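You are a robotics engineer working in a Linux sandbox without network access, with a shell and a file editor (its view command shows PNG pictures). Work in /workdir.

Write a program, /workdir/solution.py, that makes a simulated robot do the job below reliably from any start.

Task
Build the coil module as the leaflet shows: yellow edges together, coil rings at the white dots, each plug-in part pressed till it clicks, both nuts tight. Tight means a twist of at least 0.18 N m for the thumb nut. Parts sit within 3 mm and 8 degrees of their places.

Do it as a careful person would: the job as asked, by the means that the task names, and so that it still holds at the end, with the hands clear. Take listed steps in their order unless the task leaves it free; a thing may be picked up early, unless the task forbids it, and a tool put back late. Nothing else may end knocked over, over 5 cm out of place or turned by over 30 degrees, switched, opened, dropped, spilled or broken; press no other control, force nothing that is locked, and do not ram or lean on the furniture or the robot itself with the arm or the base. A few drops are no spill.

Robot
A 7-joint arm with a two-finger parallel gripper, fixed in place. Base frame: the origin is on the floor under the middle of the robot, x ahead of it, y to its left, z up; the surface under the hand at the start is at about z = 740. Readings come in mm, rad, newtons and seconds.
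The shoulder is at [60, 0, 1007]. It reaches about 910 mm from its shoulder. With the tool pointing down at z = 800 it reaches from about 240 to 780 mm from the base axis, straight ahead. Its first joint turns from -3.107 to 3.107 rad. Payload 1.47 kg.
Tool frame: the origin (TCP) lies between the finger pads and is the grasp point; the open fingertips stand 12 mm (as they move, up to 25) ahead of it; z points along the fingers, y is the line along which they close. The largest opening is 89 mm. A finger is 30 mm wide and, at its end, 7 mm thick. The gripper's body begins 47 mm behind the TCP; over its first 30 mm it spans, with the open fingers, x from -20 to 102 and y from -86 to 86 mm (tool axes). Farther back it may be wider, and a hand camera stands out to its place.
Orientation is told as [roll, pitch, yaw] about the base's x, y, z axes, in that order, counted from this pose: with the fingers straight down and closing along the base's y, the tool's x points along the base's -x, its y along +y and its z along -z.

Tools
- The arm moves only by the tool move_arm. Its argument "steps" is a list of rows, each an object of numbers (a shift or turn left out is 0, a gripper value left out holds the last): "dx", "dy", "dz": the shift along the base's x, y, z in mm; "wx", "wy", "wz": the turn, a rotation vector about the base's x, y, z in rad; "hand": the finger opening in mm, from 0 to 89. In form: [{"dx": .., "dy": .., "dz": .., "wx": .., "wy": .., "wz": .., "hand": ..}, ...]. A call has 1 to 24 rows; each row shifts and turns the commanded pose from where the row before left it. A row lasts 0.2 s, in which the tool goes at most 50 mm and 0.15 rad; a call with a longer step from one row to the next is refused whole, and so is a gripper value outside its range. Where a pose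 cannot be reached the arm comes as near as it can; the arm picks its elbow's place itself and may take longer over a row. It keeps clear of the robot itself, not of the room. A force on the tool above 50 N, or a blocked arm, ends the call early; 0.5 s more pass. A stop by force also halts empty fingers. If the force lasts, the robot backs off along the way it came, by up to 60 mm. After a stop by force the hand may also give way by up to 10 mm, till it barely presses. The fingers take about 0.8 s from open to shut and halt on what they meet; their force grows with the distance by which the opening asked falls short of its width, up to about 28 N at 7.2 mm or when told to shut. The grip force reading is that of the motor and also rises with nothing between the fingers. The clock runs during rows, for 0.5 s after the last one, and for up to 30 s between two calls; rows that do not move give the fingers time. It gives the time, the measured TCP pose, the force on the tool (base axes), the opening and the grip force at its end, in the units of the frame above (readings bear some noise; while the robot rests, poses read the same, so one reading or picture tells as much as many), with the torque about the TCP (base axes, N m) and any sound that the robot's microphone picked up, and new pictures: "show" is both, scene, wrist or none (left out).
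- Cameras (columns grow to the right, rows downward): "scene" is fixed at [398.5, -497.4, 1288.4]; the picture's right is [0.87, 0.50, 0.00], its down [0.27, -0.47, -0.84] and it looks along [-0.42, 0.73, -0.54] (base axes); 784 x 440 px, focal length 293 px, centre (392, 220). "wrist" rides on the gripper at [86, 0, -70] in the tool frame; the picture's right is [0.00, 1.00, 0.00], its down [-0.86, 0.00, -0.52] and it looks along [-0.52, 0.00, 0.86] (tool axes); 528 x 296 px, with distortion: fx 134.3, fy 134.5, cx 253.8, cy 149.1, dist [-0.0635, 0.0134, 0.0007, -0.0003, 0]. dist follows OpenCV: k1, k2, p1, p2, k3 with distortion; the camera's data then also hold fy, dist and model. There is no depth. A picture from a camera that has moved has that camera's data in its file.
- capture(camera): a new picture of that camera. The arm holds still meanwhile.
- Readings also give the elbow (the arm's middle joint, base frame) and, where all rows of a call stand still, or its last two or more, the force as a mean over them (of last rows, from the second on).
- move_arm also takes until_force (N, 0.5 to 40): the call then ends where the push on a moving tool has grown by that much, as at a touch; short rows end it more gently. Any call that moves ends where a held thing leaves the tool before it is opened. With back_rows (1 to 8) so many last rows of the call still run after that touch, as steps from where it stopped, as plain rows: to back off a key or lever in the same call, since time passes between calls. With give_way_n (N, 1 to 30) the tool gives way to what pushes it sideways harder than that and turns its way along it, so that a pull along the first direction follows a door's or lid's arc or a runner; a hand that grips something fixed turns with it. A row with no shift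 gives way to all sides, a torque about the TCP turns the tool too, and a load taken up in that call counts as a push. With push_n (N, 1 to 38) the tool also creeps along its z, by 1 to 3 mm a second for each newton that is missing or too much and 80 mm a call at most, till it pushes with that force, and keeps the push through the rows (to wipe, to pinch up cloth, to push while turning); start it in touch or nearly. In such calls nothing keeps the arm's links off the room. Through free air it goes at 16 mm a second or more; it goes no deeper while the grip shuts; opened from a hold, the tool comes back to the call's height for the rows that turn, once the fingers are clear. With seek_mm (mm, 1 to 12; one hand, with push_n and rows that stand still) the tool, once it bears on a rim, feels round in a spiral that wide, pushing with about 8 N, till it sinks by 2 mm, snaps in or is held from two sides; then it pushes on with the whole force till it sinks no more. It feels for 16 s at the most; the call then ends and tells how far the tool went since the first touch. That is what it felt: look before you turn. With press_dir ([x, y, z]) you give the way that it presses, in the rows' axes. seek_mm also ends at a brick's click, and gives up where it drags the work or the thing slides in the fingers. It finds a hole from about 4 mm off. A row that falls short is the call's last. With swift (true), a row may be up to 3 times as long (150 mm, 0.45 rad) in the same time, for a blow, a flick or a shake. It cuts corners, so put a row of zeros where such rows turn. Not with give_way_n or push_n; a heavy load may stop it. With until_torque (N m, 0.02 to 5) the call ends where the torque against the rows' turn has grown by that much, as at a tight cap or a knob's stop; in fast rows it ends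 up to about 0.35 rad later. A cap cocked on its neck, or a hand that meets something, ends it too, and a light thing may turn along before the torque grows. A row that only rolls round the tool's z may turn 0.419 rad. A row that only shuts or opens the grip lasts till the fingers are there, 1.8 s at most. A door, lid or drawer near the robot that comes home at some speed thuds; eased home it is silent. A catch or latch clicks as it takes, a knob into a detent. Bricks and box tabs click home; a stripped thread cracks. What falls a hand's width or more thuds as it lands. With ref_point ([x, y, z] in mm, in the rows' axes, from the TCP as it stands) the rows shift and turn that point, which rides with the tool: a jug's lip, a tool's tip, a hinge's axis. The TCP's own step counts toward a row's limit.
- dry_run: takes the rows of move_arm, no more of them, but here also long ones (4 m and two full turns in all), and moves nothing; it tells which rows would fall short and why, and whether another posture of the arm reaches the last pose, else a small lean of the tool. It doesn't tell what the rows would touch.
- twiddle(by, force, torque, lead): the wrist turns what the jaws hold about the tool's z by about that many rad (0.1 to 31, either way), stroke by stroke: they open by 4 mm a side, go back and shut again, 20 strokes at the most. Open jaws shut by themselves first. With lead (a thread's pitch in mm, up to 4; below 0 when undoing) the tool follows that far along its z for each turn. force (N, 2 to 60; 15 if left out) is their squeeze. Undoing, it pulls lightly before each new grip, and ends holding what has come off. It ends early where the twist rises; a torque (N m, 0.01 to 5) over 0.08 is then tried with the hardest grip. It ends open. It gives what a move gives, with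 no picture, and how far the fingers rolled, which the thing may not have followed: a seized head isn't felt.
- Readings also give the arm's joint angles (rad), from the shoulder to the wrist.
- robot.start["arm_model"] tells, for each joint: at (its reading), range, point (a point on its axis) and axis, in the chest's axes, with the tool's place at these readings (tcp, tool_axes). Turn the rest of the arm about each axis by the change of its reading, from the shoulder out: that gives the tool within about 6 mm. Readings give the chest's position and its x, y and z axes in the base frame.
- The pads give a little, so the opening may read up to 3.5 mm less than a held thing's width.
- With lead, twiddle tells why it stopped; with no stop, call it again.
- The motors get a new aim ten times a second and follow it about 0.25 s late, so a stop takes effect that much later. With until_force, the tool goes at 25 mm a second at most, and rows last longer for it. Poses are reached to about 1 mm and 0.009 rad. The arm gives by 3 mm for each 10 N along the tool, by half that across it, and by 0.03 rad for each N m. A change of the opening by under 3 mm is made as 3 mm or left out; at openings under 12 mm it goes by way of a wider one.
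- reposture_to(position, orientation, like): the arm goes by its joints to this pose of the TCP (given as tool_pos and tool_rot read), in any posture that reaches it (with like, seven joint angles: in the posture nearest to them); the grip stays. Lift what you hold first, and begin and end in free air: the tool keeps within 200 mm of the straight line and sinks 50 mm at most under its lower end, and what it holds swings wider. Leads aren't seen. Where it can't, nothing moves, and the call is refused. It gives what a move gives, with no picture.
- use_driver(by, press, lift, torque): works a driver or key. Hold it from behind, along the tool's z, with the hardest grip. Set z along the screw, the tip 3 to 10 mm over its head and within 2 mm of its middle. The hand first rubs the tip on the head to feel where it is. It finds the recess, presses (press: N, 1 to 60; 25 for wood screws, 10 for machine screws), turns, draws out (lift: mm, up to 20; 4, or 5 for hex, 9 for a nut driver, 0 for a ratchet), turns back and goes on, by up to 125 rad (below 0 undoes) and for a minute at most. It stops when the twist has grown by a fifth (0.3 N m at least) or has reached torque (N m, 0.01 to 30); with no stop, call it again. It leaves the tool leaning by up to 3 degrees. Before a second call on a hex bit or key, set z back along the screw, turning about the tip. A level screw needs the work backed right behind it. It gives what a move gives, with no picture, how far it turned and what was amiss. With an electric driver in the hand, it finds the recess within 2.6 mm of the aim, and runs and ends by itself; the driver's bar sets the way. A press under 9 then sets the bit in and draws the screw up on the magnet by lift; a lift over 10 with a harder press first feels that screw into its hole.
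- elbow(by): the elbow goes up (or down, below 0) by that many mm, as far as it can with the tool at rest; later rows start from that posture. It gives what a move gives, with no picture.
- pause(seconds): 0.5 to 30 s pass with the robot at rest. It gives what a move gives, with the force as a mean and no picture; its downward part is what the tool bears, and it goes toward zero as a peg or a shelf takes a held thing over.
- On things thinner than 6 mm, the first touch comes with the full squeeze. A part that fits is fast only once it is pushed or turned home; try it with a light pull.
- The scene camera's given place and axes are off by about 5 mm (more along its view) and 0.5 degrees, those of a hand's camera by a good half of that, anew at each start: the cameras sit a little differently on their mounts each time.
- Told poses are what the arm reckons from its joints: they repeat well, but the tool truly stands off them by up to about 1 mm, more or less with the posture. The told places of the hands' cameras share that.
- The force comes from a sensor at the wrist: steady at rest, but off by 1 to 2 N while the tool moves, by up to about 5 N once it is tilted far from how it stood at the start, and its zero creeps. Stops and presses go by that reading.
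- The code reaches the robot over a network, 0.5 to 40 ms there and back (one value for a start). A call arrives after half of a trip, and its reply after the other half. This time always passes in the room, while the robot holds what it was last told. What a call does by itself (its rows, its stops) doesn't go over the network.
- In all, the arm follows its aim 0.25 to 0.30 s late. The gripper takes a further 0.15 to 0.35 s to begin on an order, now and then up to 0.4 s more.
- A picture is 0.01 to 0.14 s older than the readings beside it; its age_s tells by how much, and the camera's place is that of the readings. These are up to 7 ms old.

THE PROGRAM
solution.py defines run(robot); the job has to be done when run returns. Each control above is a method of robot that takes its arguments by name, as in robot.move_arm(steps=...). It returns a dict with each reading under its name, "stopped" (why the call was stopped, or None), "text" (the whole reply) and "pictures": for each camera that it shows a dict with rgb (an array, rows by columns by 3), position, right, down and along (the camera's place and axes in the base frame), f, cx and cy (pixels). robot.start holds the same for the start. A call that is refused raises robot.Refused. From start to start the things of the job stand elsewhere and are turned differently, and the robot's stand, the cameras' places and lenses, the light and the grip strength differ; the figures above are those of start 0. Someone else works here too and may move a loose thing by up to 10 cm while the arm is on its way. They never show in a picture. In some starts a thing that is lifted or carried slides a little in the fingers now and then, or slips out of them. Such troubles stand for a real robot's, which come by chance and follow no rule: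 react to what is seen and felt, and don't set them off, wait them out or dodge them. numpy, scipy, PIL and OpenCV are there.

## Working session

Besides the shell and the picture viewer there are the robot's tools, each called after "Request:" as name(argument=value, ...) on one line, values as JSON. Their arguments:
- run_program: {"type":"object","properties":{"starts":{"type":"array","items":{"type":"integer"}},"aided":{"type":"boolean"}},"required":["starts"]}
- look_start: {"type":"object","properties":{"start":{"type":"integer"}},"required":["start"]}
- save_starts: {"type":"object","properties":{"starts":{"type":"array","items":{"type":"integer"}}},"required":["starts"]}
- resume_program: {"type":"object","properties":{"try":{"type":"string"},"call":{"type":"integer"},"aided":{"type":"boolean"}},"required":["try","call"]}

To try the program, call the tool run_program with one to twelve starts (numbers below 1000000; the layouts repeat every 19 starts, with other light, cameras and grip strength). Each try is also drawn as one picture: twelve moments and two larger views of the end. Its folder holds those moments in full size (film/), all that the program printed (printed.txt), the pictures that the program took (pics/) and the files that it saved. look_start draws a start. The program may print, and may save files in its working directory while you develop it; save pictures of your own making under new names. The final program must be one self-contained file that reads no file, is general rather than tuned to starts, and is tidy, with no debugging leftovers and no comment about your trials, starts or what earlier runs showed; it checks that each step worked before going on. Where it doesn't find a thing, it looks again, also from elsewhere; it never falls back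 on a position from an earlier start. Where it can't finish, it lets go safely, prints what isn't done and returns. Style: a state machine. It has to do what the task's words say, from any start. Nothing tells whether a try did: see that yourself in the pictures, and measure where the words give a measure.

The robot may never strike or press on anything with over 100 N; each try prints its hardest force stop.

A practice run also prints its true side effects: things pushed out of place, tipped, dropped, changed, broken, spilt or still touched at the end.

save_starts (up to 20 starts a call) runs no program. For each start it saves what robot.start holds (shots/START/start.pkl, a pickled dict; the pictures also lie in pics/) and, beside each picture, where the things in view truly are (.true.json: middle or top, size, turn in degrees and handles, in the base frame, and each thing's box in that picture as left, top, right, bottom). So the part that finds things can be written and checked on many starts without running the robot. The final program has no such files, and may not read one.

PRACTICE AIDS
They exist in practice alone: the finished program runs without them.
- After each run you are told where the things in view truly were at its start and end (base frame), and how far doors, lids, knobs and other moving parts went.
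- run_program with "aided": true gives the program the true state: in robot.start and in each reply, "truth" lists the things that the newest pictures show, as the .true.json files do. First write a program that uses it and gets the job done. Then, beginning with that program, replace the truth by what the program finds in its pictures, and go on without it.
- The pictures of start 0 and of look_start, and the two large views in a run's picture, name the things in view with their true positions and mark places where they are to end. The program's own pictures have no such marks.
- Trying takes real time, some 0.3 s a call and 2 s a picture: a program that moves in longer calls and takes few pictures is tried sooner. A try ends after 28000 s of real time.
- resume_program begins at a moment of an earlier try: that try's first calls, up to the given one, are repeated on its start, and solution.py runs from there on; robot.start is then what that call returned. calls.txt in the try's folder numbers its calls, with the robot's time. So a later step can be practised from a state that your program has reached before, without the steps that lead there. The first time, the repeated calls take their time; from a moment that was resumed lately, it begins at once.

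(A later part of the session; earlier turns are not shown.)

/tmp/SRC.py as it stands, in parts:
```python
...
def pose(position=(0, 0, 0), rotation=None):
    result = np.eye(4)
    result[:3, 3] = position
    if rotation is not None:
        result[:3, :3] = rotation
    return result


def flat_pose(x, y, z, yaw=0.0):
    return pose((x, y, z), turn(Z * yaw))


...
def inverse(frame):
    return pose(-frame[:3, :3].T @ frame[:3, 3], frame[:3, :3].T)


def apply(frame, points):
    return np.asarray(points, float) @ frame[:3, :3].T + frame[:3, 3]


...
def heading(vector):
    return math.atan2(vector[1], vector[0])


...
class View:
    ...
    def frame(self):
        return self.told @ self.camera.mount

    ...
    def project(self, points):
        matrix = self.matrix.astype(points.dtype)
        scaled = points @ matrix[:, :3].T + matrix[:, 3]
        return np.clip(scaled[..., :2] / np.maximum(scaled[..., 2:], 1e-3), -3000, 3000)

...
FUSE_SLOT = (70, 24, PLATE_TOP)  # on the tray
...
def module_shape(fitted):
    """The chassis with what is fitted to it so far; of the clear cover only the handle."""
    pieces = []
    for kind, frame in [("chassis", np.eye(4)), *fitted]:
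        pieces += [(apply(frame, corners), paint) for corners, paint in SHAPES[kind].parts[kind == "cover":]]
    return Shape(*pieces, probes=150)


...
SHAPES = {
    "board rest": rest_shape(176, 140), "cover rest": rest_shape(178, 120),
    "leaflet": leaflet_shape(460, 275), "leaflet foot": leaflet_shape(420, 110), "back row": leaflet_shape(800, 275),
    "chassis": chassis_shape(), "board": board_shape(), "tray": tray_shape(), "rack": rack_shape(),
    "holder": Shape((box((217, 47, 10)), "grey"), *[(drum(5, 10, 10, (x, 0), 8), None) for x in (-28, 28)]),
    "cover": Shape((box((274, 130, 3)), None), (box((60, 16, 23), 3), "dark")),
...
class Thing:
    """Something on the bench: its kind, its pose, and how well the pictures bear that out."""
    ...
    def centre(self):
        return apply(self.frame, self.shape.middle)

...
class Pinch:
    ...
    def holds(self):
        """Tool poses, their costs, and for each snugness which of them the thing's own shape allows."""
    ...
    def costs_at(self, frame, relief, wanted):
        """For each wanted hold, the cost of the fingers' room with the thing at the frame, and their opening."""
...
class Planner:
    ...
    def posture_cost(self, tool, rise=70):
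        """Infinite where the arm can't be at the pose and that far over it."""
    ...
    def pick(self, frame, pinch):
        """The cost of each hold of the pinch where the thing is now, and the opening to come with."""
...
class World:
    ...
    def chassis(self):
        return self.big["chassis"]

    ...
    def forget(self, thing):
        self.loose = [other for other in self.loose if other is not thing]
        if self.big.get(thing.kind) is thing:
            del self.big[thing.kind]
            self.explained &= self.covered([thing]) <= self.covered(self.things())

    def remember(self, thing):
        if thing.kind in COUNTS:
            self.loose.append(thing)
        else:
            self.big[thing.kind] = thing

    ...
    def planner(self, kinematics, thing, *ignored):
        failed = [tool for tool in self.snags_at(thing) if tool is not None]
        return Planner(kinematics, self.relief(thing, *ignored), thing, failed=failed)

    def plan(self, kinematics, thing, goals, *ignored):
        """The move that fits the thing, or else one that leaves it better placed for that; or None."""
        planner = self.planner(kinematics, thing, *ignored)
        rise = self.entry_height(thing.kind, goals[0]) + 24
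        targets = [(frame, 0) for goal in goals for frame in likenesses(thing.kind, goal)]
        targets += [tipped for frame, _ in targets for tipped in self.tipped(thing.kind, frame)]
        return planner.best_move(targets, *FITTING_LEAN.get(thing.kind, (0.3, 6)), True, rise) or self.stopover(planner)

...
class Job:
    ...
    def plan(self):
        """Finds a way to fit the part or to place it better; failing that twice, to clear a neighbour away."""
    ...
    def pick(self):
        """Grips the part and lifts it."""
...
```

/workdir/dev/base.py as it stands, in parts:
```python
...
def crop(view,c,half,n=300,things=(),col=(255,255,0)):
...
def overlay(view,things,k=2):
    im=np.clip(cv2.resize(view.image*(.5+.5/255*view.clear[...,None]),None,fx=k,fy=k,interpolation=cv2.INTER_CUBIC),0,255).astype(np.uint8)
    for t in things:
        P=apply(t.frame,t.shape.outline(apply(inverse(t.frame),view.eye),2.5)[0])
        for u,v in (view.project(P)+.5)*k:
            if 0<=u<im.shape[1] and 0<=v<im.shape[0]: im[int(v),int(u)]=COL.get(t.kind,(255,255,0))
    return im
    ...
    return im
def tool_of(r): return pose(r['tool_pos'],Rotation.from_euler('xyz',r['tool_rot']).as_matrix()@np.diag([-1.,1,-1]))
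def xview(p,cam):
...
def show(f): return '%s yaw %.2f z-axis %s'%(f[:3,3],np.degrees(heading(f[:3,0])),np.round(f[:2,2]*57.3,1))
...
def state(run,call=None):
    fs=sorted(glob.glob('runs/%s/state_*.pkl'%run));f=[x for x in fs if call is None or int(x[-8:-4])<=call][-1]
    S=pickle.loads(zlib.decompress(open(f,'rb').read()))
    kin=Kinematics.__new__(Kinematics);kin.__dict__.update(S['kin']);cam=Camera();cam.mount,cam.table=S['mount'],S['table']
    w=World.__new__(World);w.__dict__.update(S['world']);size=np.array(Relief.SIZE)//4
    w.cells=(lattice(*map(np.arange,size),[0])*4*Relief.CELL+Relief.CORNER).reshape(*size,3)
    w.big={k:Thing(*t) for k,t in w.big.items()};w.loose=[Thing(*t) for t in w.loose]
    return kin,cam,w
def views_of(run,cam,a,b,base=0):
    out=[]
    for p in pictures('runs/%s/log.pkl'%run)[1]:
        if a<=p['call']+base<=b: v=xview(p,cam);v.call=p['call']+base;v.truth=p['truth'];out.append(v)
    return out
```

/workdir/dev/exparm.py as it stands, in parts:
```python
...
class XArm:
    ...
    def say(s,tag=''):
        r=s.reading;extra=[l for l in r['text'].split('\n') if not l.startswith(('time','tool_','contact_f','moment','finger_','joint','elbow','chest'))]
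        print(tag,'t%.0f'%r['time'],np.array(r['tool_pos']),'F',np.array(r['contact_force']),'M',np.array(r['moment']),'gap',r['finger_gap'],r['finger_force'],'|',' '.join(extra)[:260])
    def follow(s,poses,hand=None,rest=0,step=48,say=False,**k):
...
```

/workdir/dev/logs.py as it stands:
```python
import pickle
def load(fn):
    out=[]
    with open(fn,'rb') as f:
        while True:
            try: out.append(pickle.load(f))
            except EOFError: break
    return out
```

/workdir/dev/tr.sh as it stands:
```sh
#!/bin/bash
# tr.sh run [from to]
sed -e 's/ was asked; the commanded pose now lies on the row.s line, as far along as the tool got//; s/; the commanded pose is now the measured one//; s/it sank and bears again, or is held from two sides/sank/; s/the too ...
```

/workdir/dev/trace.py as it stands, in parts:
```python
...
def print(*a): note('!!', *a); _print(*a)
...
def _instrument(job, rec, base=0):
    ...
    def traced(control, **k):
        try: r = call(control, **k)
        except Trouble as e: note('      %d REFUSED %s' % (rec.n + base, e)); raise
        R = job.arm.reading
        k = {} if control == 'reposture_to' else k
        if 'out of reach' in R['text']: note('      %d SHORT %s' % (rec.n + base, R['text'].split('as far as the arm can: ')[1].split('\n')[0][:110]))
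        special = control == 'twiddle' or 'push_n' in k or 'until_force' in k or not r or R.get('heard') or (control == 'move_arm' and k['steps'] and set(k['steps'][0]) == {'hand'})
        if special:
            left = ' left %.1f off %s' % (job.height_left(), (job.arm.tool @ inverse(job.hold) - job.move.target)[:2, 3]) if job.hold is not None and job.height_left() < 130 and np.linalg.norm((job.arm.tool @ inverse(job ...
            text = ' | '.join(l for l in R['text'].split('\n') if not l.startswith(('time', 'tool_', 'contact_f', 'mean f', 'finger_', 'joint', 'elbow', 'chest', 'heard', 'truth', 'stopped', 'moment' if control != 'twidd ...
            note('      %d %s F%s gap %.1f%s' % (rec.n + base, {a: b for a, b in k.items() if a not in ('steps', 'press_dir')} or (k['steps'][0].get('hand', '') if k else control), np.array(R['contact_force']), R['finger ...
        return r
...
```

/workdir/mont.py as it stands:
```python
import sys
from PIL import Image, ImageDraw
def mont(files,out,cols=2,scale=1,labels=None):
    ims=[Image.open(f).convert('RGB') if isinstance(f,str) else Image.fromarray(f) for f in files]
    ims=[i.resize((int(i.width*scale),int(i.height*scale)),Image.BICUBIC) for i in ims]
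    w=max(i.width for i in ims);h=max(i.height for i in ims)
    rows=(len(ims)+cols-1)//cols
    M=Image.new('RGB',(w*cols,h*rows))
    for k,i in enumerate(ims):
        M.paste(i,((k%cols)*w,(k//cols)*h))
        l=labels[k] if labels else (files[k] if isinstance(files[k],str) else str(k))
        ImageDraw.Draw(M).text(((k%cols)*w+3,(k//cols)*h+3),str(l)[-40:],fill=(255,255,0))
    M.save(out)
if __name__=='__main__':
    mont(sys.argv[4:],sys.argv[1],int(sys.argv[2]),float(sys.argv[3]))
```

View /workdir/runs/024_start29/film.png

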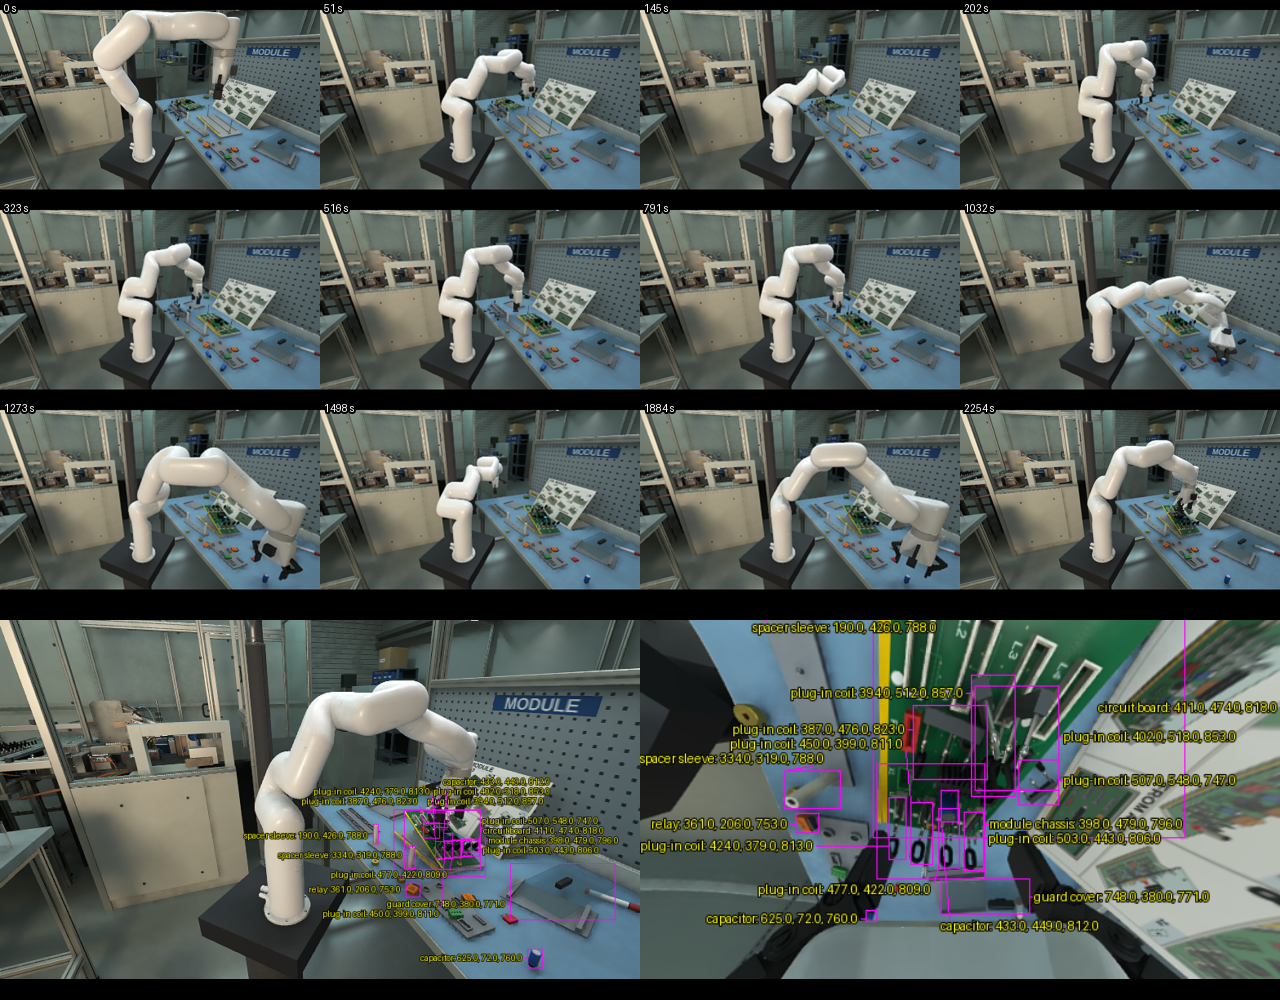

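```bash
cd /workdir; export OMP_NUM_THREADS=1; W=170 dev/tr.sh 024_start29 151 225
```

```text
      in_hand [-1.6  0.   0.6] [-0.   1.2  0. ]
[479 t=928 r=1194] set_down
      480 {'uf': 3} F[0.9 1.5 0.1] gap 6.8 left -0.1 off [-0.4  1.5]  #10: touch 
      481 19.0 F[1.3 1.  1.8] gap 18.8 left 0.1 off [-0.6  0.5]   
    FIT coil w7 o19/19 lean 0>0 c0.8 hold [19.   0.  65.2]
      494 {'uf': 6} F[0.6 0.5 0.1] gap 18.8   
      495 0.0 F[ 0.9  0.5 -0.3] gap 6.8   
      in_hand [ 0.2 -0.   4.4] [ 0.   0.9 -0. ]
      module by 1 0.46 [ 0.3 -0.4 -0. ] -0.46
      module by 1 0.46 [-0.  -0.2  0. ] 0.12
[502 t=967 r=1237] plug
      503 {'uf': 3} F[1.3 1.4 0.2] gap 6.8 left 14.2 off [0.3 0.2]  #3: touch 
      504 {'push_n': 24, 'seek_mm': 4} F[0.7 0.7 1.2] gap 6.8 left 5.6 off [1.  0.7] snap #3: sank went [3.3, 0.8, -7.3]
      505 19.0 F[1.1 0.4 0.2] gap 18.8 left 4.8 off [1.2 0.6]   
[506 t=979 r=1267] inspect
    capacitor 0.65 at [382.5 129.5 748.8] tilt 90 
    stop capacitor w18 o30/30 lean 22>68 c2.4 hold [  0.  -21.1  30.6]
      523 {'uf': 6} F[ 1.   0.4 -0.3] gap 30.0   
      524 0.0 F[ 1.2  0.5 -0.3] gap 17.6   
      in_hand [-3.9 -0.   1.2] [-0.  -0.6 -0. ]
[532 t=1037 r=1335] set_down
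      533 {'uf': 3} F[1.9 0.7 0.1] gap 17.6 left -2.7 off [-0.1 -0.5]  #11: touch 
      534 30.0 F[ 1.7  0.8 -0.1] gap 29.6 left -2.8 off [-0.1 -0.5]   
    FIT capacitor w18 o30/30 lean 0>0 c0.3 hold [ 0.   0.  38.5]
      542 {'uf': 6} F[ 1.   0.5 -0.8] gap 29.6   
      543 0.0 F[ 1.1  0.2 -0.4] gap 17.6   
      in_hand [ 0.  -0.   0.4] [-0.   0.4  0. ]
      module by 1 0.44 [-0.3 -0.1  0. ] 0.03
      module by 1 0.36 [ 0.2 -0.1  0. ] -0.05
[557 t=1085 r=1391] plug
      558 {'uf': 3} F[0.7 1.  0.7] gap 17.6 left 8.1 off [0.7 0.3]  #6: touch 
      559 {'push_n': 24, 'seek_mm': 4} F[ 0.  -0.3  1.3] gap 17.6 left 1.2 off [ 0.3 -0.4] snap #3: sank went [-0.3, -0.4, -6.3]
      560 30.0 F[ 1.1  0.6 -0.3] gap 29.6 left 1.0 off [1. 1.]   
[561 t=1095 r=1406] inspect
    capacitor 0.66 at [454.3  69.1 748.3] tilt 90 
    stop capacitor w18 o30/30 lean 15>75 c1.7 hold [  0.  -20.8  25.4]
      576 {'uf': 6} F[ 1.4  0.5 -0.3] gap 30.0   
      577 0.0 F[1.3 0.4 0. ] gap 18.0   
      in_hand [-3.6  0.   0.8] [ 0. -0. -0.]
[584 t=1146 r=1449] set_down
      585 {'uf': 3} F[0.2 1.1 0.5] gap 18.0 left 3.4 off [0.2 0.3]  #7: touch 
      586 30.0 F[-1.   0.6  0.4] gap 30.0 left 3.7 off [-0.1  0.1]   
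    FIT capacitor w18 o30/26 lean 0>0 c1.6 hold [ 0.  0. 52.]
      593 {'uf': 6} F[ 0.7  0.4 -0.1] gap 30.0   
      594 0.0 F[0.7 0.5 0. ] gap 18.0   
      in_hand [ 0.3  0.  -0.6] [-0.   0.8 -0. ]
      module by 1 0.43 [-0.   0.2 -0. ] 0.03
      module by 1 0.43 [0.4 0.1 0. ] 0.08
[603 t=1188 r=1507] plug
      604 {'uf': 3} F[0.9 1.2 0.7] gap 18.0 left 9.2 off [-0.3  0.7]  #6: touch 
      605 {'push_n': 24, 'seek_mm': 4} F[-0.3  3.3  3.5] gap 17.6 left 3.8 off [-0.1  4.6]   went [0.0, 3.6, -4.6]
      606 {'push_n': 32} F[-5.6 -4.2 24.7] gap 17.6 left 0.5 off [-0.7  5.4]   
[606 t=1208 r=1553] try_again
      in_hand [-0.3 -0.  -2.2] [ 0.  -0.6 -0. ]
      module by 1 0.07 [0. 0. 0.] 0.00
!! carry: the module is not where it was
[610 t=1212 r=1563] recover
      in_hand [ 1.3 -0.  -1.3] [-0.   4.3 -0. ]
[614 t=1220 r=1576] set_down
      615 {'uf': 3} F[1.  0.6 0.1] gap 17.6 left 1.2 off [-0.2  0.3]  #9: touch 
      616 30.0 F[ 1.3  0.5 -0.2] gap 29.6 left 1.1 off [-0.2  0.3]   
[617 t=1225 r=1581] find_module
      module by 3 0.15 [-0.1 -0.   0. ] -0.06
[624 t=1241 r=1613] inspect
      625  F[ 1.3  0.5 -0.2] gap 87.6 pop  
    capacitor 0.66 at [619.   73.8 759.3] tilt 0 
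    FIT capacitor w18 o30/26 lean 0>0 c1.6 hold [ 0.  0. 52.]
      644 {'uf': 6} F[1.3 0.3 0.1] gap 29.6   
      645 0.0 F[1.3 0.1 0.1] gap 18.0   
      647  F[ 1.2  0.3 -0.6] gap 18.0 left 91.3 off [-0.1 -0.7] pop  
      in_hand [ 0.3  0.  -0.7] [ 0.   1.1 -0. ]
      module by 1 0.21 [ 0. -0.  0.] 0.03
      650  F[ 0.3 -3.2  4. ] gap 18.0 left 55.4 off [1.6 4.9]  #4: the force on the tool passed its limit at 50 N (the readings are from after the stop) 
!! carry: the capacitor met something on its way down
[650 t=1317 r=1711] recover
```

```bash
cd /workdir; export OMP_NUM_THREADS=1; cat > dev/x.py <<'E'
from base import *
run='024_start29'
kin,cam,w=state(run,561)
V=views_of(run,cam,595,624)
L=load('runs/%s/log.pkl'%run)
for i in range(604,610):
    n,k,r=L[i]
    if n!='capture': print(i,n,r['tool_pos'],r['contact_force'],r['moment'],r['text'].split('finger_force')[1][:5],r['stopped'],[l for l in r['text'].split('\n') if l.startswith(('heard','seek','the tool','felt'))])
print(L[605][2]['text'])
ims=[]
for v in V:
    im=overlay(v,[],1.1);cv2.putText(im,'%d'%v.call,(3,14),0,.5,(255,255,0));ims.append(im)
mont(ims[:6],'v/a.png',2)
E
python dev/x.py
```

```text
604 move_arm [377.6, 505.5, 821.4] [0.9, 1.2, 0.7] [-0.04, 0.13, -0.01] : 27. stopped in row 6: the force on the tool changed by as much as was asked; the commanded pose now lies on the row's line, as far along as the tool got []
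605 move_arm [377.8, 509.0, 816.0] [-0.3, 3.3, 3.5] [0.06, 0.13, 0.0] : 27. None ['the tool went since the first touch: [0.0, 3.6, -4.6]']
606 move_arm [377.2, 509.8, 812.7] [-5.6, -4.2, 24.7] [-0.35, 0.4, -0.04] : 27. None []
607 move_arm [376.5, 508.0, 812.8] [-0.6, 5.0, -0.9] [0.15, 0.17, -0.01] : 27. None []
608 move_arm [377.8, 503.2, 903.6] [-0.9, 2.6, -2.7] [0.08, 0.26, -0.03] : 28. None []
609 move_arm [380.0, 503.9, 894.3] [0.6, 0.0, -3.1] [0.05, 0.19, -0.05] : 28. None []
time: 1207.1
tool_pos: [377.8, 509.0, 816.0]
tool_rot: [0.004, -0.01, -1.061]
contact_force: [-0.3, 3.3, 3.5]
mean force: [0.77, 0.45, 7.41]
moment: [0.06, 0.13, 0.0]
finger_gap: 17.6
finger_force: 27.7
joint angles: [0.812, 0.62, 0.248, 1.646, -0.195, 0.902, -0.944]
elbow: [196.0, 162.0, 1216.1]
joints allow a turn about the tool's z of: [4.538, -2.443]
the tool went since the first touch: [0.0, 3.6, -4.6]
chest position: [-0.2, -0.2, 1007.1]
chest axes: [[1.0, 0.0, 0.0001], [0.0, 1.0, 0.0], [-0.0001, 0.0, 1.0]]
```

View /workdir/v/a.png

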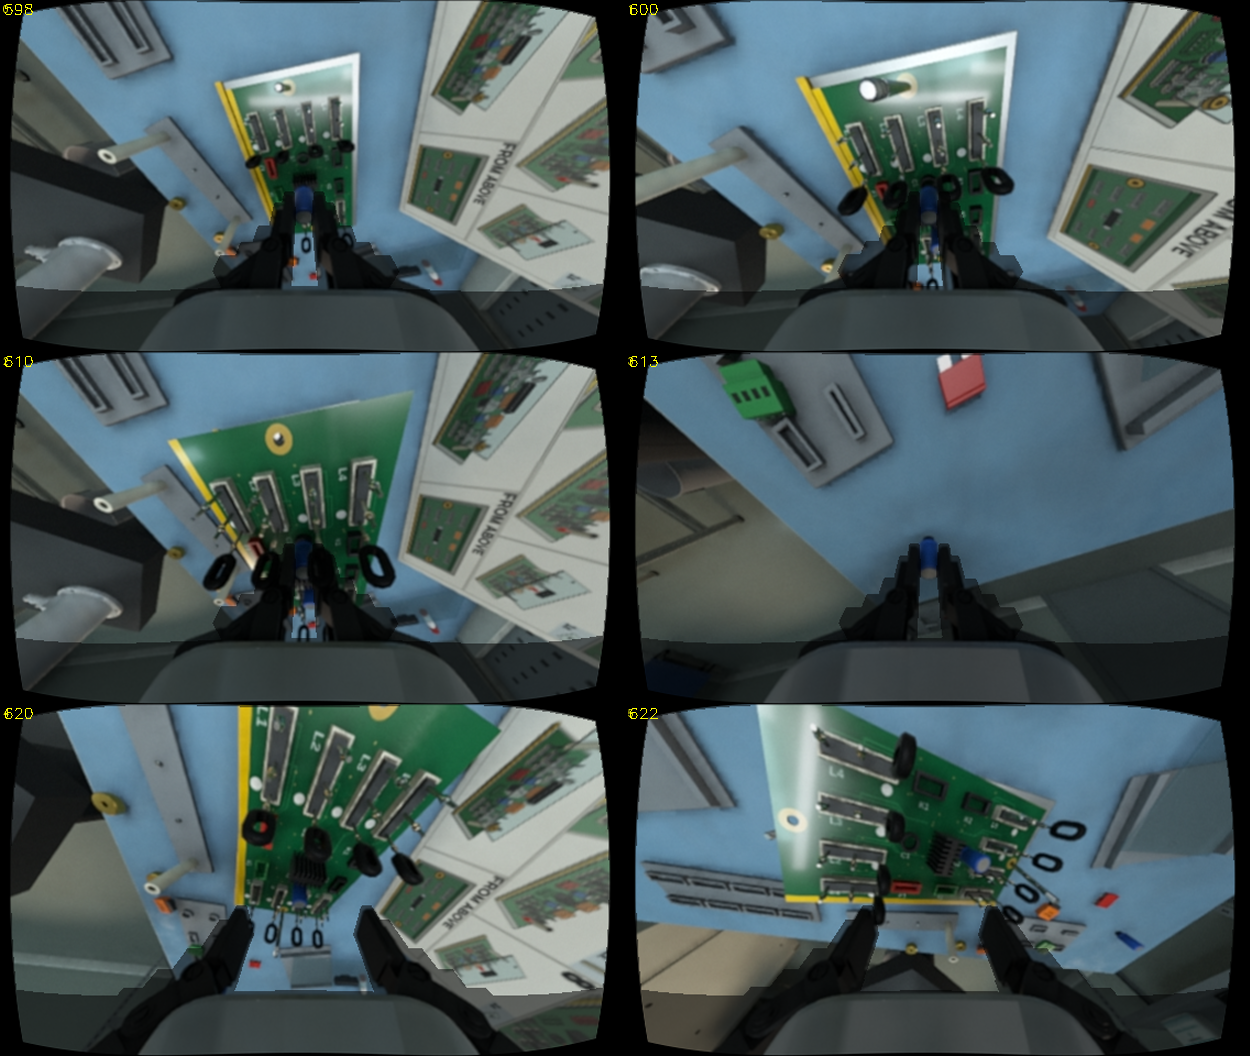

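```bash
cd /workdir; export OMP_NUM_THREADS=1; grep -h "FIT capacitor" runs/02[2-4]_*/trace.txt | cut -c1-90 | sort | uniq -c; cat > dev/x.py <<'E'
from base import *
import re
rows=[]
for f in sorted(glob.glob('runs/02[2-4]_*/trace.txt')):
    kind=None;T=open(f).read().split('\n')
    for i,l in enumerate(T):
        if l.strip().startswith('FIT'): kind=l.split()[1];desc=l.strip()
        if l.endswith('] plug'):
            seq=[x for x in T[i+1:i+6] if x.startswith('      ') and ('push_n' in x or 'until' in x)]
            n=sum('push_n' in x for x in seq)
            went=re.search(r'first touch: \[(.*?)\]',' '.join(seq));left=re.findall(r'left (\S+)',' '.join(seq))
            w=np.array(eval(went.group(1))) if went else np.zeros(3)
            rows.append((kind,n,np.hypot(*w[:2]),w[2],left,'snap' in ' '.join(seq),f.split('/')[1],desc))
for k in ('coil','capacitor','relay','terminal','fuse'):
    R=[r for r in rows if r[0]==k];print(k,len(R),'snap',sum(r[5] for r in R),'lateral',np.percentile([r[2] for r in R],(50,80,95,100)))
    for r in R:
        if r[2]>2.2 or not r[5] or r[1]>1 and k!='fuse': print('   ',r[1],'%.1f %.1f'%r[2:4],*r[4:])
E
python dev/x.py
```

```text
      9     FIT capacitor w18 o30/26 lean 0>0 c0.5 hold [ 0.   0.  38.5]
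      5     FIT capacitor w18 o30/26 lean 0>0 c0.5 hold [ 0.  -2.  38.5]
      5     FIT capacitor w18 o30/26 lean 0>0 c1.6 hold [ 0.  0. 52.]
     10     FIT capacitor w18 o30/30 lean 0>0 c0.3 hold [ 0.   0.  38.5]
      2     FIT capacitor w18 o30/30 lean 0>0 c0.3 hold [ 0.  -2.  38.5]
coil 91 snap 88 lateral [0.94 1.81 3.16 8.01]
    1 4.1 -8.0 ['8.0', '0.4'] True 022_start10 FIT coil w7 o19/19 lean 0>0 c0.8 hold [19.   0.  65.2]
    1 3.2 -8.0 ['8.6', '-1.4'] True 022_start8 FIT coil w7 o19/19 lean 0>0 c0.8 hold [19.   0.  65.2]
    2 1.3 -1.7 ['3.6', '2.3', '0.4'] False 022_start9 FIT coil w7 o19/19 lean 0>0 c0.8 hold [19.   0.  65.2]
    1 2.2 -1.0 ['7.9', '6.9'] False 022_start9 FIT coil w7 o19/19 lean 0>0 c0.8 hold [19.   0.  65.2]
    1 2.9 -1.5 ['12.0', '10.7'] False 022_start9 FIT coil w7 o19/19 lean 0>0 c0.8 hold [19.   0.  65.2]
    1 2.6 -6.8 ['7.8', '0.9'] True 022_start9 FIT coil w7 o19/19 lean 0>0 c2.8 hold [19.   0.  65.2]
    1 2.4 -7.2 ['7.3', '-0.2'] True 023_start1 FIT coil w2 o14/14 lean 1>0 c0.3 hold [-9.5  0.  39.9]
    1 2.3 -8.0 ['10.4', '2.2'] True 023_start1 FIT coil w2 o14/12 lean 0>0 c0.8 hold [-3.5  0.  39.9]
    1 2.8 -7.1 ['8.5', '1.0'] True 023_start15 FIT coil w7 o19/19 lean 0>0 c0.8 hold [19.   0.  65.2]
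    1 2.4 -7.1 ['7.9', '0.5'] True 023_start16 FIT coil w7 o19/19 lean 8>7 c1.6 hold [19.  -1.5 63.6]
    1 8.0 -9.3 ['7.1', '-0.6'] True 024_start19 FIT coil w7 o19/19 lean 56>15 c5.3 hold [19.  18.8 76.2]
    1 2.9 -6.9 ['5.2', '-2.4'] True 024_start25 FIT coil w2 o14/14 lean 0>0 c0.3 hold [-9.5  0.  39.9]
    1 4.1 -7.3 ['8.5', '1.4'] True 024_start25 FIT coil w7 o19/19 lean 0>0 c0.8 hold [19.   0.  65.2]
    1 3.1 -7.2 ['8.0', '0.6'] True 024_start25 FIT coil w7 o19/19 lean 0>0 c0.8 hold [19.   0.  65.2]
    1 2.5 -8.9 ['4.5', '-4.7'] True 024_start28 FIT coil w2 o14/14 lean 0>0 c0.3 hold [-9.5  0.  39.9]
    1 2.6 -8.2 ['10.6', '2.6'] True 024_start29 FIT coil w2 o14/14 lean 0>0 c0.3 hold [-5.5  0.  39.9]
    1 3.4 -7.3 ['14.2', '5.6'] True 024_start29 FIT coil w7 o19/19 lean 0>0 c0.8 hold [19.   0.  65.2]
capacitor 22 snap 21 lateral [0.45 0.74 2.06 3.6 ]
    2 3.6 -4.6 ['9.2', '3.8', '0.5'] False 024_start29 FIT capacitor w18 o30/26 lean 0>0 c1.6 hold [ 0.  0. 52.]
relay 20 snap 20 lateral [1.42 2.7  3.05 3.19]
    1 3.0 -6.3 ['9.8', '2.6'] True 022_start10 FIT relay w13 o25/25 lean 0>0 c0.3 hold [-0.   0.  36.9]
    1 2.3 -6.7 ['9.4', '0.9'] True 022_start8 FIT relay w13 o25/25 lean 0>0 c0.3 hold [-0.   0.  36.9]
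    1 3.2 -6.4 ['10.0', '2.1'] True 023_start1 FIT relay w13 o25/25 lean 0>0 c0.6 hold [-0.   0.  39.9]
    1 3.0 -6.1 ['8.1', '1.1'] True 023_start16 FIT relay w13 o25/25 lean 0>0 c0.9 hold [-0.   0.  39.9]
    1 2.6 -5.8 ['8.4', '1.8'] True 023_start7 FIT relay w13 o25/25 lean 0>5 c4.3 hold [-0.   0.  36.9]
    1 2.9 -6.4 ['9.3', '1.1'] True 024_start19 FIT relay w13 o25/25 lean 0>0 c0.3 hold [-0.   0.  36.9]
    2 1.6 -2.3 ['7.5', '4.3', '-0.1'] True 024_start25 FIT relay w13 o25/25 lean 0>0 c0.6 hold [-0.   0.  39.9]
terminal 10 snap 10 lateral [1.16 1.71 3.97 5.65]
    1 5.7 -7.5 ['10.1', '2.6'] True 022_start10 FIT terminal w14 o26/26 lean 0>0 c0.3 hold [-0.   0.  36.5]
fuse 10 snap 9 lateral [0.   4.01 4.53 4.81]
    3 4.8 -6.7 ['7.2', '6.3', '5.9', '-0.8'] True 022_start10 FIT fuse w9 o21/21 lean 0>0 c0.6 hold [ 4.   0.  35.8]
    3 4.0 -1.7 ['8.8', '7.1', '6.9', '5.4'] False 023_start15 FIT fuse w9 o21/21 lean 0>0 c0.6 hold [ 2.   0.  35.8]
    3 4.2 -6.5 ['9.6', '8.3', '8.3', '1.5'] True 024_start25 FIT fuse w9 o21/21 lean 0>0 c0.6 hold [-0.   0.  37.3]
```

```bash
cd /workdir; export OMP_NUM_THREADS=1; W=170 dev/tr.sh 024_start28 | grep -v "module by\|seating" | awk '/FIT terminal/{p=1} p' | head -75
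```

```text
    FIT terminal w14 o26/26 lean 0>0 c0.3 hold [-0.   0.  36.5]
      905 {'uf': 6} F[ 0.2 -1.2 -0.1] gap 25.9   
      906 0.0 F[ 0.1 -1.2 -0.2] gap 14.0   
      in_hand [0.2 0.  0.1] [0.  1.5 0. ]
[915 t=1771 r=2240] plug
      916 {'uf': 3} F[-0.2 -1.3  0.9] gap 14.0 left 8.2 off [-0.   0.3]  #6: touch 
      917 {'push_n': 24, 'seek_mm': 4} F[-0.7 -1.8  0.8] gap 14.0 left 1.2 off [-1.1 -0.3] snap #3: sank went [-0.9, -1.2, -6.4]
      918 26.0 F[ 0.2 -1.4  0. ] gap 25.9 left 1.2 off [-0.2  0.1]   
[919 t=1783 r=2276] inspect
    fuse 0.67 at [440.  152.4 743.8] tilt 87 
    stop fuse w29 o41/41 lean 27>60 c3.3 hold [  0.  -25.   30.6]
      936 {'uf': 6} F[ 0.3 -1.6  0.1] gap 40.8   
      937 0.0 F[ 0.  -1.5  0.4] gap 28.9   
      in_hand [-2.3 -0.   1.4] [ 0.   0.5 -0. ]
[951 t=1834 r=2339] set_down
      952 {'uf': 3} F[ 0.4 -1.8  0.6] gap 28.9 left 5.8 off [0.6 0.7]  #7: touch 
      957 {'uf': 3} F[-0.1 -1.9  1.2] gap 28.9 left 5.6 off [1.6 1.4]  #4: touch 
      961 {'uf': 3} F[ 0.2 -1.8  1.2] gap 28.9 left 5.6 off [-0.2 -1.3]  #5: touch 
      966 {'uf': 3} F[ 0.1 -2.   0.5] gap 28.9 left 5.7 off [2.9 2.5]  #4: touch 
      971 {'uf': 3} F[ 0.2 -1.8  0.9] gap 28.9 left 5.6 off [-1.3 -2. ]  #5: touch 
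!! set_down: the fuse does not go into its slot on the tray
[972 t=1854 r=2370] recover
      in_hand [-0.  -0.   0.7] [ 0. -2.  0.]
[981 t=1865 r=2389] set_down
      982 {'uf': 3} F[ 0.1 -1.8  0.9] gap 28.9 left -0.7 off [0.3 0.3]  #10: touch 
      983 41.0 F[ 0.3 -1.9  0.3] gap 41.3 left -0.7 off [0.3 0.3]   
[984 t=1870 r=2395] inspect
    fuse 0.66 at [443.1 152.9 743.8] tilt 87 
    stop fuse w29 o41/37 lean 27>60 c6.2 hold [ 0.  25.  30.6]
      1000 {'uf': 6} F[-0.1 -1.3  0.2] gap 41.6   
      1001 0.0 F[-0.1 -2.   0.2] gap 29.2   
      in_hand [-1.5 -0.   0.5] [ 0.  -1.2  0. ]
[1015 t=1921 r=2453] set_down
      1016 {'uf': 3} F[ 0.3 -2.1  1. ] gap 28.9 left 6.1 off [0.3 0.3]  #7: touch 
      1021 {'uf': 3} F[ 0.3 -2.1  0.9] gap 28.9 left 6.0 off [-1.2 -0.5]  #4: touch 
      1024 {'uf': 3} F[ 0.3 -2.2  0.8] gap 28.9 left 5.8 off [1.1 1.2]  #5: touch 
      1029 {'uf': 3} F[ 0.4 -1.7  0.4] gap 28.9 left 6.0 off [-1.2 -2.1]  #4: touch 
      1034 {'uf': 3} F[ 0.  -1.7  1. ] gap 28.9 left 6.3 off [3.  1.7]  #5: touch 
!! set_down: the fuse does not go into its slot on the tray
[1035 t=1941 r=2481] recover
      in_hand [-0.6  0.  -0. ] [ 0.  -2.5  0. ]
[1045 t=1953 r=2501] set_down
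      1046 {'uf': 3} F[ 0.  -1.6  0.7] gap 28.9 left 1.4 off [0.5 0.8]  #8: touch 
      1047 41.0 F[-0.1 -1.4  0.2] gap 41.3 left 1.5 off [0.6 0.7]   
[1048 t=1957 r=2507] inspect
    fuse 0.66 at [442.  152.7 743.8] tilt 87 
    stop fuse w29 o41/37 lean 27>60 c8.1 hold [ 0.  25.  30.6]
      1064 {'uf': 6} F[-0.1 -1.4  0.2] gap 41.3   
      1065 0.0 F[-0.1 -1.4  0.3] gap 29.2   
      in_hand [-2.2  0.   0.5] [-0.  -3.2  0. ]
[1079 t=2010 r=2576] set_down
      1080 {'uf': 3} F[ 0.4 -1.5  0.9] gap 29.2 left 5.7 off [ 0.3 -0.1]  #7: touch 
      1083 {'uf': 3} F[ 0.3 -1.6  0.9] gap 29.2 left 5.6 off [-1.1 -1.2]  #4: touch 
      1088 {'uf': 3} F[ 0.2 -1.4  0.6] gap 29.2 left 5.7 off [1.9 1.2]  #4: touch 
      1093 {'uf': 3} F[ 0.2 -1.5  1. ] gap 29.2 left 5.5 off [-2.1 -2.2]  #4: touch 
      1097 {'uf': 3} F[ 0.1 -1.6  0.4] gap 29.2 left 5.6 off [2.5 2.5]  #5: touch 
!! set_down: the fuse does not go into its slot on the tray
[1098 t=2028 r=2605] recover
      in_hand [ 0.1 -0.   0.8] [ 0.  -0.9  0. ]
[1107 t=2040 r=2626] set_down
      1108 {'uf': 3} F[ 0.  -1.3  0.4] gap 29.2 left -1.0 off [0.4 0.5]  #10: touch 
      1109 41.0 F[-0.2 -1.3 -0.1] gap 41.3 left -1.1 off [0.3 0.4]   
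[1110 t=2045 r=2632] inspect
    fuse 0.67 at [444.3 153.4 743.8] tilt 87 
    stop fuse w29 o41/41 lean 27>60 c9.0 hold [ 0.  25.  30.6]
      1126 {'uf': 6} F[-0.4 -1.3 -0.1] gap 41.3   
      1127 0.0 F[-0.2 -1.2  0. ] gap 29.2   
      in_hand [-2.2  0.   1. ] [ 0.  -0.9 -0. ]
[1141 t=2096 r=2688] set_down
      1142 {'uf': 3} F[ 0.1 -1.5  0.4] gap 29.2 left 5.9 off [-0.1  0.1]  #7: touch 
      1146 {'uf': 3} F[ 0.5 -1.7  0.9] gap 29.2 left 5.9 off [-1.3 -0.8]  #5: touch 
      1151 {'uf': 3} F[ 0.1 -1.6  1. ] gap 29.2 left 5.7 off [1.3 1.9]  #4: touch 
      1156 {'uf': 3} F[ 0.2 -1.5  0.5] gap 29.2 left 5.8 off [-1.8 -2.2]  #4: touch 
      1161 {'uf': 3} F[ 0.3 -1.7  0.7] gap 29.2 left 5.8 off [2.2 2.5]  #5: touch 
!! set_down: the fuse does not go into its slot on the tray
```

```bash
cd /workdir; export OMP_NUM_THREADS=1; cat > dev/x.py <<'E'
from base import *
run='024_start28'
kin,cam,w=state(run,919)
V=views_of(run,cam,925,1060)
T=w.big['tray'];c=apply(T.frame,np.array(FUSE_SLOT)+(0,0,8))
ims=[]
for v in V:
    px=v.project(c[None])[0]
    if 10<px[0]<558 and 10<px[1]<260:
        im=crop(v,c,50,320,[T]);cv2.putText(im,'%d'%v.call,(3,14),0,.5,(255,255,0));ims.append(im)
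mont(ims[:12],'v/a.png',4)
print(show(T.frame),T.score)
E
python dev/x.py; grep -h -A5 "stop fuse" runs/02[2-4]_*/trace.txt | grep "until_force': 3" | cut -c1-100 | head -0; for r in runs/02[2-4]_*; do [ $r = runs/024_start28 ] && continue; echo $r; awk '/stop fuse/{p=1} /FIT fuse/{p=0} p' $r/trace.txt | grep "stop fuse\|force': 3" | cut -c1-100; done
```

```text
[532.7  185.42 740.  ] yaw -44.93 z-axis [-0.  0.] 0.578031152384965
runs/022_start10
    stop fuse w29 o41/41 lean 57>30 c2.4 hold [ 0.  22.  32.6]
      776 {'until_force': 3} F[-0.6 -0.4 -2.1] gap 28.8 left 7.7 off [ 0.1 -0.2]  #5: touch was aske
      781 {'until_force': 3} F[-0.5 -0.5 -2.2] gap 28.8 left 7.4 off [1.3 1.1]  #4: touch was asked;
      786 {'until_force': 3} F[-0.3 -0.5 -3.2] gap 28.8 left 6.7 off [-1.1 -1.6]  #4: touch was aske
      791 {'until_force': 3} F[-0.5 -0.3 -3. ] gap 28.8 left 7.5 off [2.2 1.8]  #3: touch was asked;
      796 {'until_force': 3} F[-0.6 -0.5 -2. ] gap 28.8 left -0.2 off [-1.4 -2. ]  #8: touch was ask
runs/022_start6
runs/022_start8
    stop fuse w29 o41/41 lean 3>0 c0.8 hold [ 0.  23.2 18.5]
      850 {'until_force': 3} F[-0.4 -1.   0.2] gap 28.8 left 1.2 off [ 0.6 -0.1]  #9: touch was aske
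    stop fuse w29 o41/41 lean 57>30 c3.0 hold [  0.  -22.   32.6]
      880 {'until_force': 3} F[-0.8 -0.6  0.8] gap 28.8 left 9.3 off [0.1 0.3]  #5: touch was asked;
      883 {'until_force': 3} F[-0.4 -0.5  0. ] gap 28.8 left 9.1 off [0.9 0.3]  #4: touch was asked;
      888 {'until_force': 3} F[-0.8 -0.3  0.5] gap 28.8 left 1.2 off [-1.2 -1.5]  #9: touch was aske
runs/022_start9
    stop fuse w29 o41/41 lean 27>60 c3.3 hold [  0.  -25.   30.6]
      1002 {'until_force': 3} F[1.3 0.4 2.3] gap 28.8 left 4.4 off [ 0.1 -0.3]  #8: touch was asked;
      1007 {'until_force': 3} F[1.2 0.8 2. ] gap 28.8 left -3.1 off [0.8 1. ]  #8: touch was asked; 
runs/023_start1
    stop fuse w29 o41/41 lean 57>30 c3.3 hold [  0.  -22.5  37.5]
      881 {'until_force': 3} F[-1.  -0.9  0.8] gap 29.1 left 0.6 off [-0.4 -0.5]  #10: touch was ask
runs/023_start15
    stop fuse w29 o41/41 lean 3>0 c0.8 hold [ 0.  23.2 18.5]
      856 {'until_force': 3} F[ 0.2  0.  -0.2] gap 28.8 left 0.0 off [-0.4  0.3]  #9: touch was aske
    stop fuse w29 o41/41 lean 57>30 c2.8 hold [ 0.  22.8 33.9]
      895 {'until_force': 3} F[-0.4  0.   0.3] gap 28.8 left 7.2 off [ 0.5 -0.5]  #6: touch was aske
      900 {'until_force': 3} F[-0.1  0.2  0. ] gap 28.8 left 7.2 off [1.  0.9]  #4: touch was asked;
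      905 {'until_force': 3} F[-0.5  0.   0. ] gap 28.8 left -0.7 off [-1.5 -1.2]  #8: touch was ask
runs/023_start16
    stop fuse w29 o41/41 lean 34>53 c3.2 hold [ 0.  25.6 30.6]
      813 {'until_force': 3} F[ 1.5 -0.6  1.6] gap 29.2 left -2.9 off [0.2 0.3]  #12: touch was aske
runs/023_start7
    stop fuse w29 o41/41 lean 57>30 c4.2 hold [ 0.  22.  32.6]
      795 {'until_force': 3} F[-1.4 -0.2  0.2] gap 28.9 left 6.8 off [-0.4 -0.3]  #7: touch was aske
      798 {'until_force': 3} F[-1.3 -0.1  0.3] gap 28.9 left 6.4 off [-0.7 -0.4]  #4: touch was aske
      803 {'until_force': 3} F[-1.2 -0.1  0.3] gap 28.9 left -1.2 off [1.6 1.8]  #8: touch was asked
runs/024_start19
    stop fuse w29 o41/41 lean 57>30 c2.7 hold [  0.  -22.   32.6]
      927 {'until_force': 3} F[ 0.3 -1.   0.9] gap 28.8 left 7.8 off [ 0.2 -0.7]  #5: touch was aske
      932 {'until_force': 3} F[ 0.4 -0.6  0.8] gap 28.8 left 0.2 off [-1.1 -1. ]  #8: touch was aske
runs/024_start25
    stop fuse w29 o37/41 lean 3>0 c3.1 hold [ -2.  -23.2  14.5]
      772 {'until_force': 3} F[-1.1  0.1  0.7] gap 28.9 left -0.4 off [-0.   0.5]  #10: touch was as
    stop fuse w29 o41/41 lean 34>52 c3.2 hold [ 0.  25.6 30.6]
      806 {'until_force': 3} F[-0.5  1.1  0.9] gap 28.9 left 0.1 off [ 0.7 -0.1]  #9: touch was aske
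runs/024_start29
```

View /workdir/v/a.png

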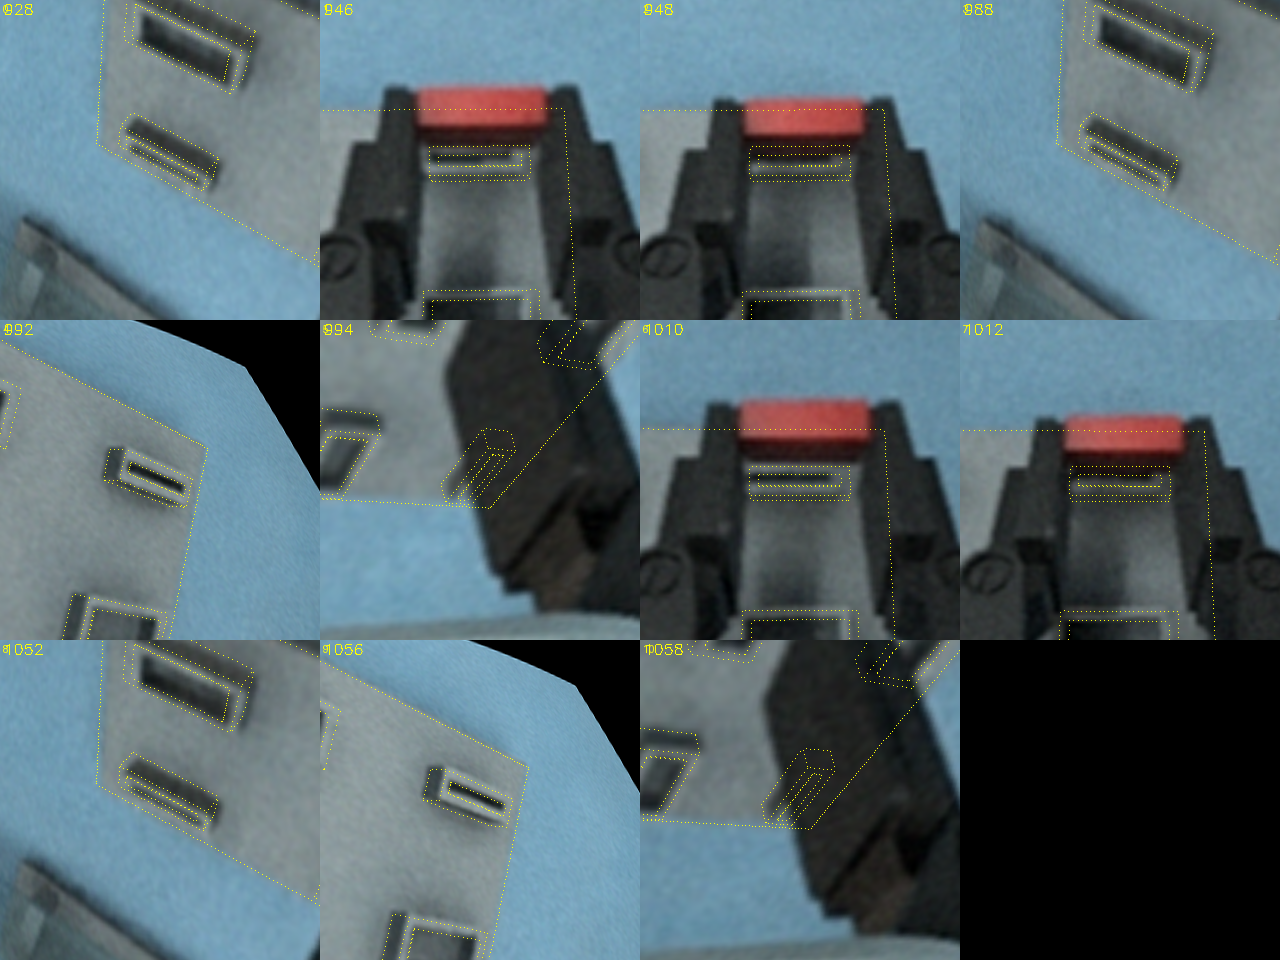

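```bash
cd /workdir; export OMP_NUM_THREADS=1; cat > dev/x.py <<'E'
from base import *
run='024_start29'
kin,cam,w=state(run,561)
cap=[t for t in w.loose if t.kind=='capacitor'];print([(t.kind,t.centre.round(),round(t.score,2)) for t in w.loose])
for t in cap: w.forget(t)
SHAPES['module']=module_shape(w.fitted)
part=Thing('capacitor',pose((619,73.8,740)),1);w.remember(part)
goal=w.chassis.frame@pose((-33,1.2,21))
m=w.plan(kin,part,[goal]);print(m.hold[:3,3],m.cost,m.opening,m.release, np.degrees(heading((inverse(w.chassis.frame)@m.target@m.hold)[:3,0])))
pl=w.planner(kin,part)
for yaw in range(0,360,20):
    tgt=goal@flat_pose(0,0,0,np.radians(yaw))
    p=m.pinch;tools,costs,_=p.holds
    room,rel=p.costs_at(tgt,pl.relief,np.ones(len(tools),bool));k=(costs+.4*room).argmin()
    print(yaw,'%.0f'%np.degrees(heading((inverse(w.chassis.frame)@tgt@tools[k])[:3,0])),tools[k][:3,3],'%.2f %.2f'%(costs[k],room[k]),'%.2f'%pl.posture_cost(tgt@tools[k],32))
c,o=pl.pick(m.thing.frame,m.pinch);print(c.min(),m.pinch.holds[0][c.argmin()][:3,3])
E
python dev/x.py
```

```text
[('nut', array([224., 297., 747.]), 0.71), ('sleeve', array([334., 319., 788.]), 0.62), ('fuse', array([599., 201., 744.]), 0.59), ('relay', array([509., 236., 746.]), 0.57), ('coil', array([345., 455., 802.]), 0.34), ('sleeve', array([190., 427., 788.]), 0.62), ('relay', array([361., 206., 753.]), 0.7), ('nut', array([321., 240., 748.]), 0.68), ('capacitor', array([454.,  69., 748.]), 0.63), ('terminal', array([472., 146., 757.]), 0.52)]
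[ 0.  0. 52.] 1.5888888888888888 30.0 26.0 170.0
0 90 [  0. -14.  55.] 2.10 inf 0.00
20 110 [  0. -14.  55.] 2.10 inf 0.00
40 130 [  0. -14.  55.] 2.10 inf 0.00
60 150 [  0. -14.  55.] 2.10 inf 0.00
80 170 [ 0.  0. 52.] 1.39 0.50 0.00
100 -170 [ 0.  0. 55.] 1.67 1.60 0.00
120 -150 [  0. -14.  55.] 2.10 inf 0.00
140 -130 [  0. -14.  55.] 2.10 inf 0.00
160 -110 [  0. -14.  55.] 2.10 inf 0.31
180 -90 [  0. -14.  55.] 2.10 inf 0.82
200 -70 [  0. -14.  55.] 2.10 inf inf
220 -50 [  0. -14.  55.] 2.10 inf 0.68
240 -30 [  0. -14.  55.] 2.10 inf 0.16
260 -10 [ 0.  0. 52.] 1.39 0.50 0.00
280 10 [ 0.  0. 55.] 1.67 1.60 0.00
300 30 [  0. -14.  55.] 2.10 inf 0.00
320 50 [  0. -14.  55.] 2.10 inf 0.00
340 70 [  0. -14.  55.] 2.10 inf 0.00
1.644774851276222e-19 [ 0.  0. 34.]
```

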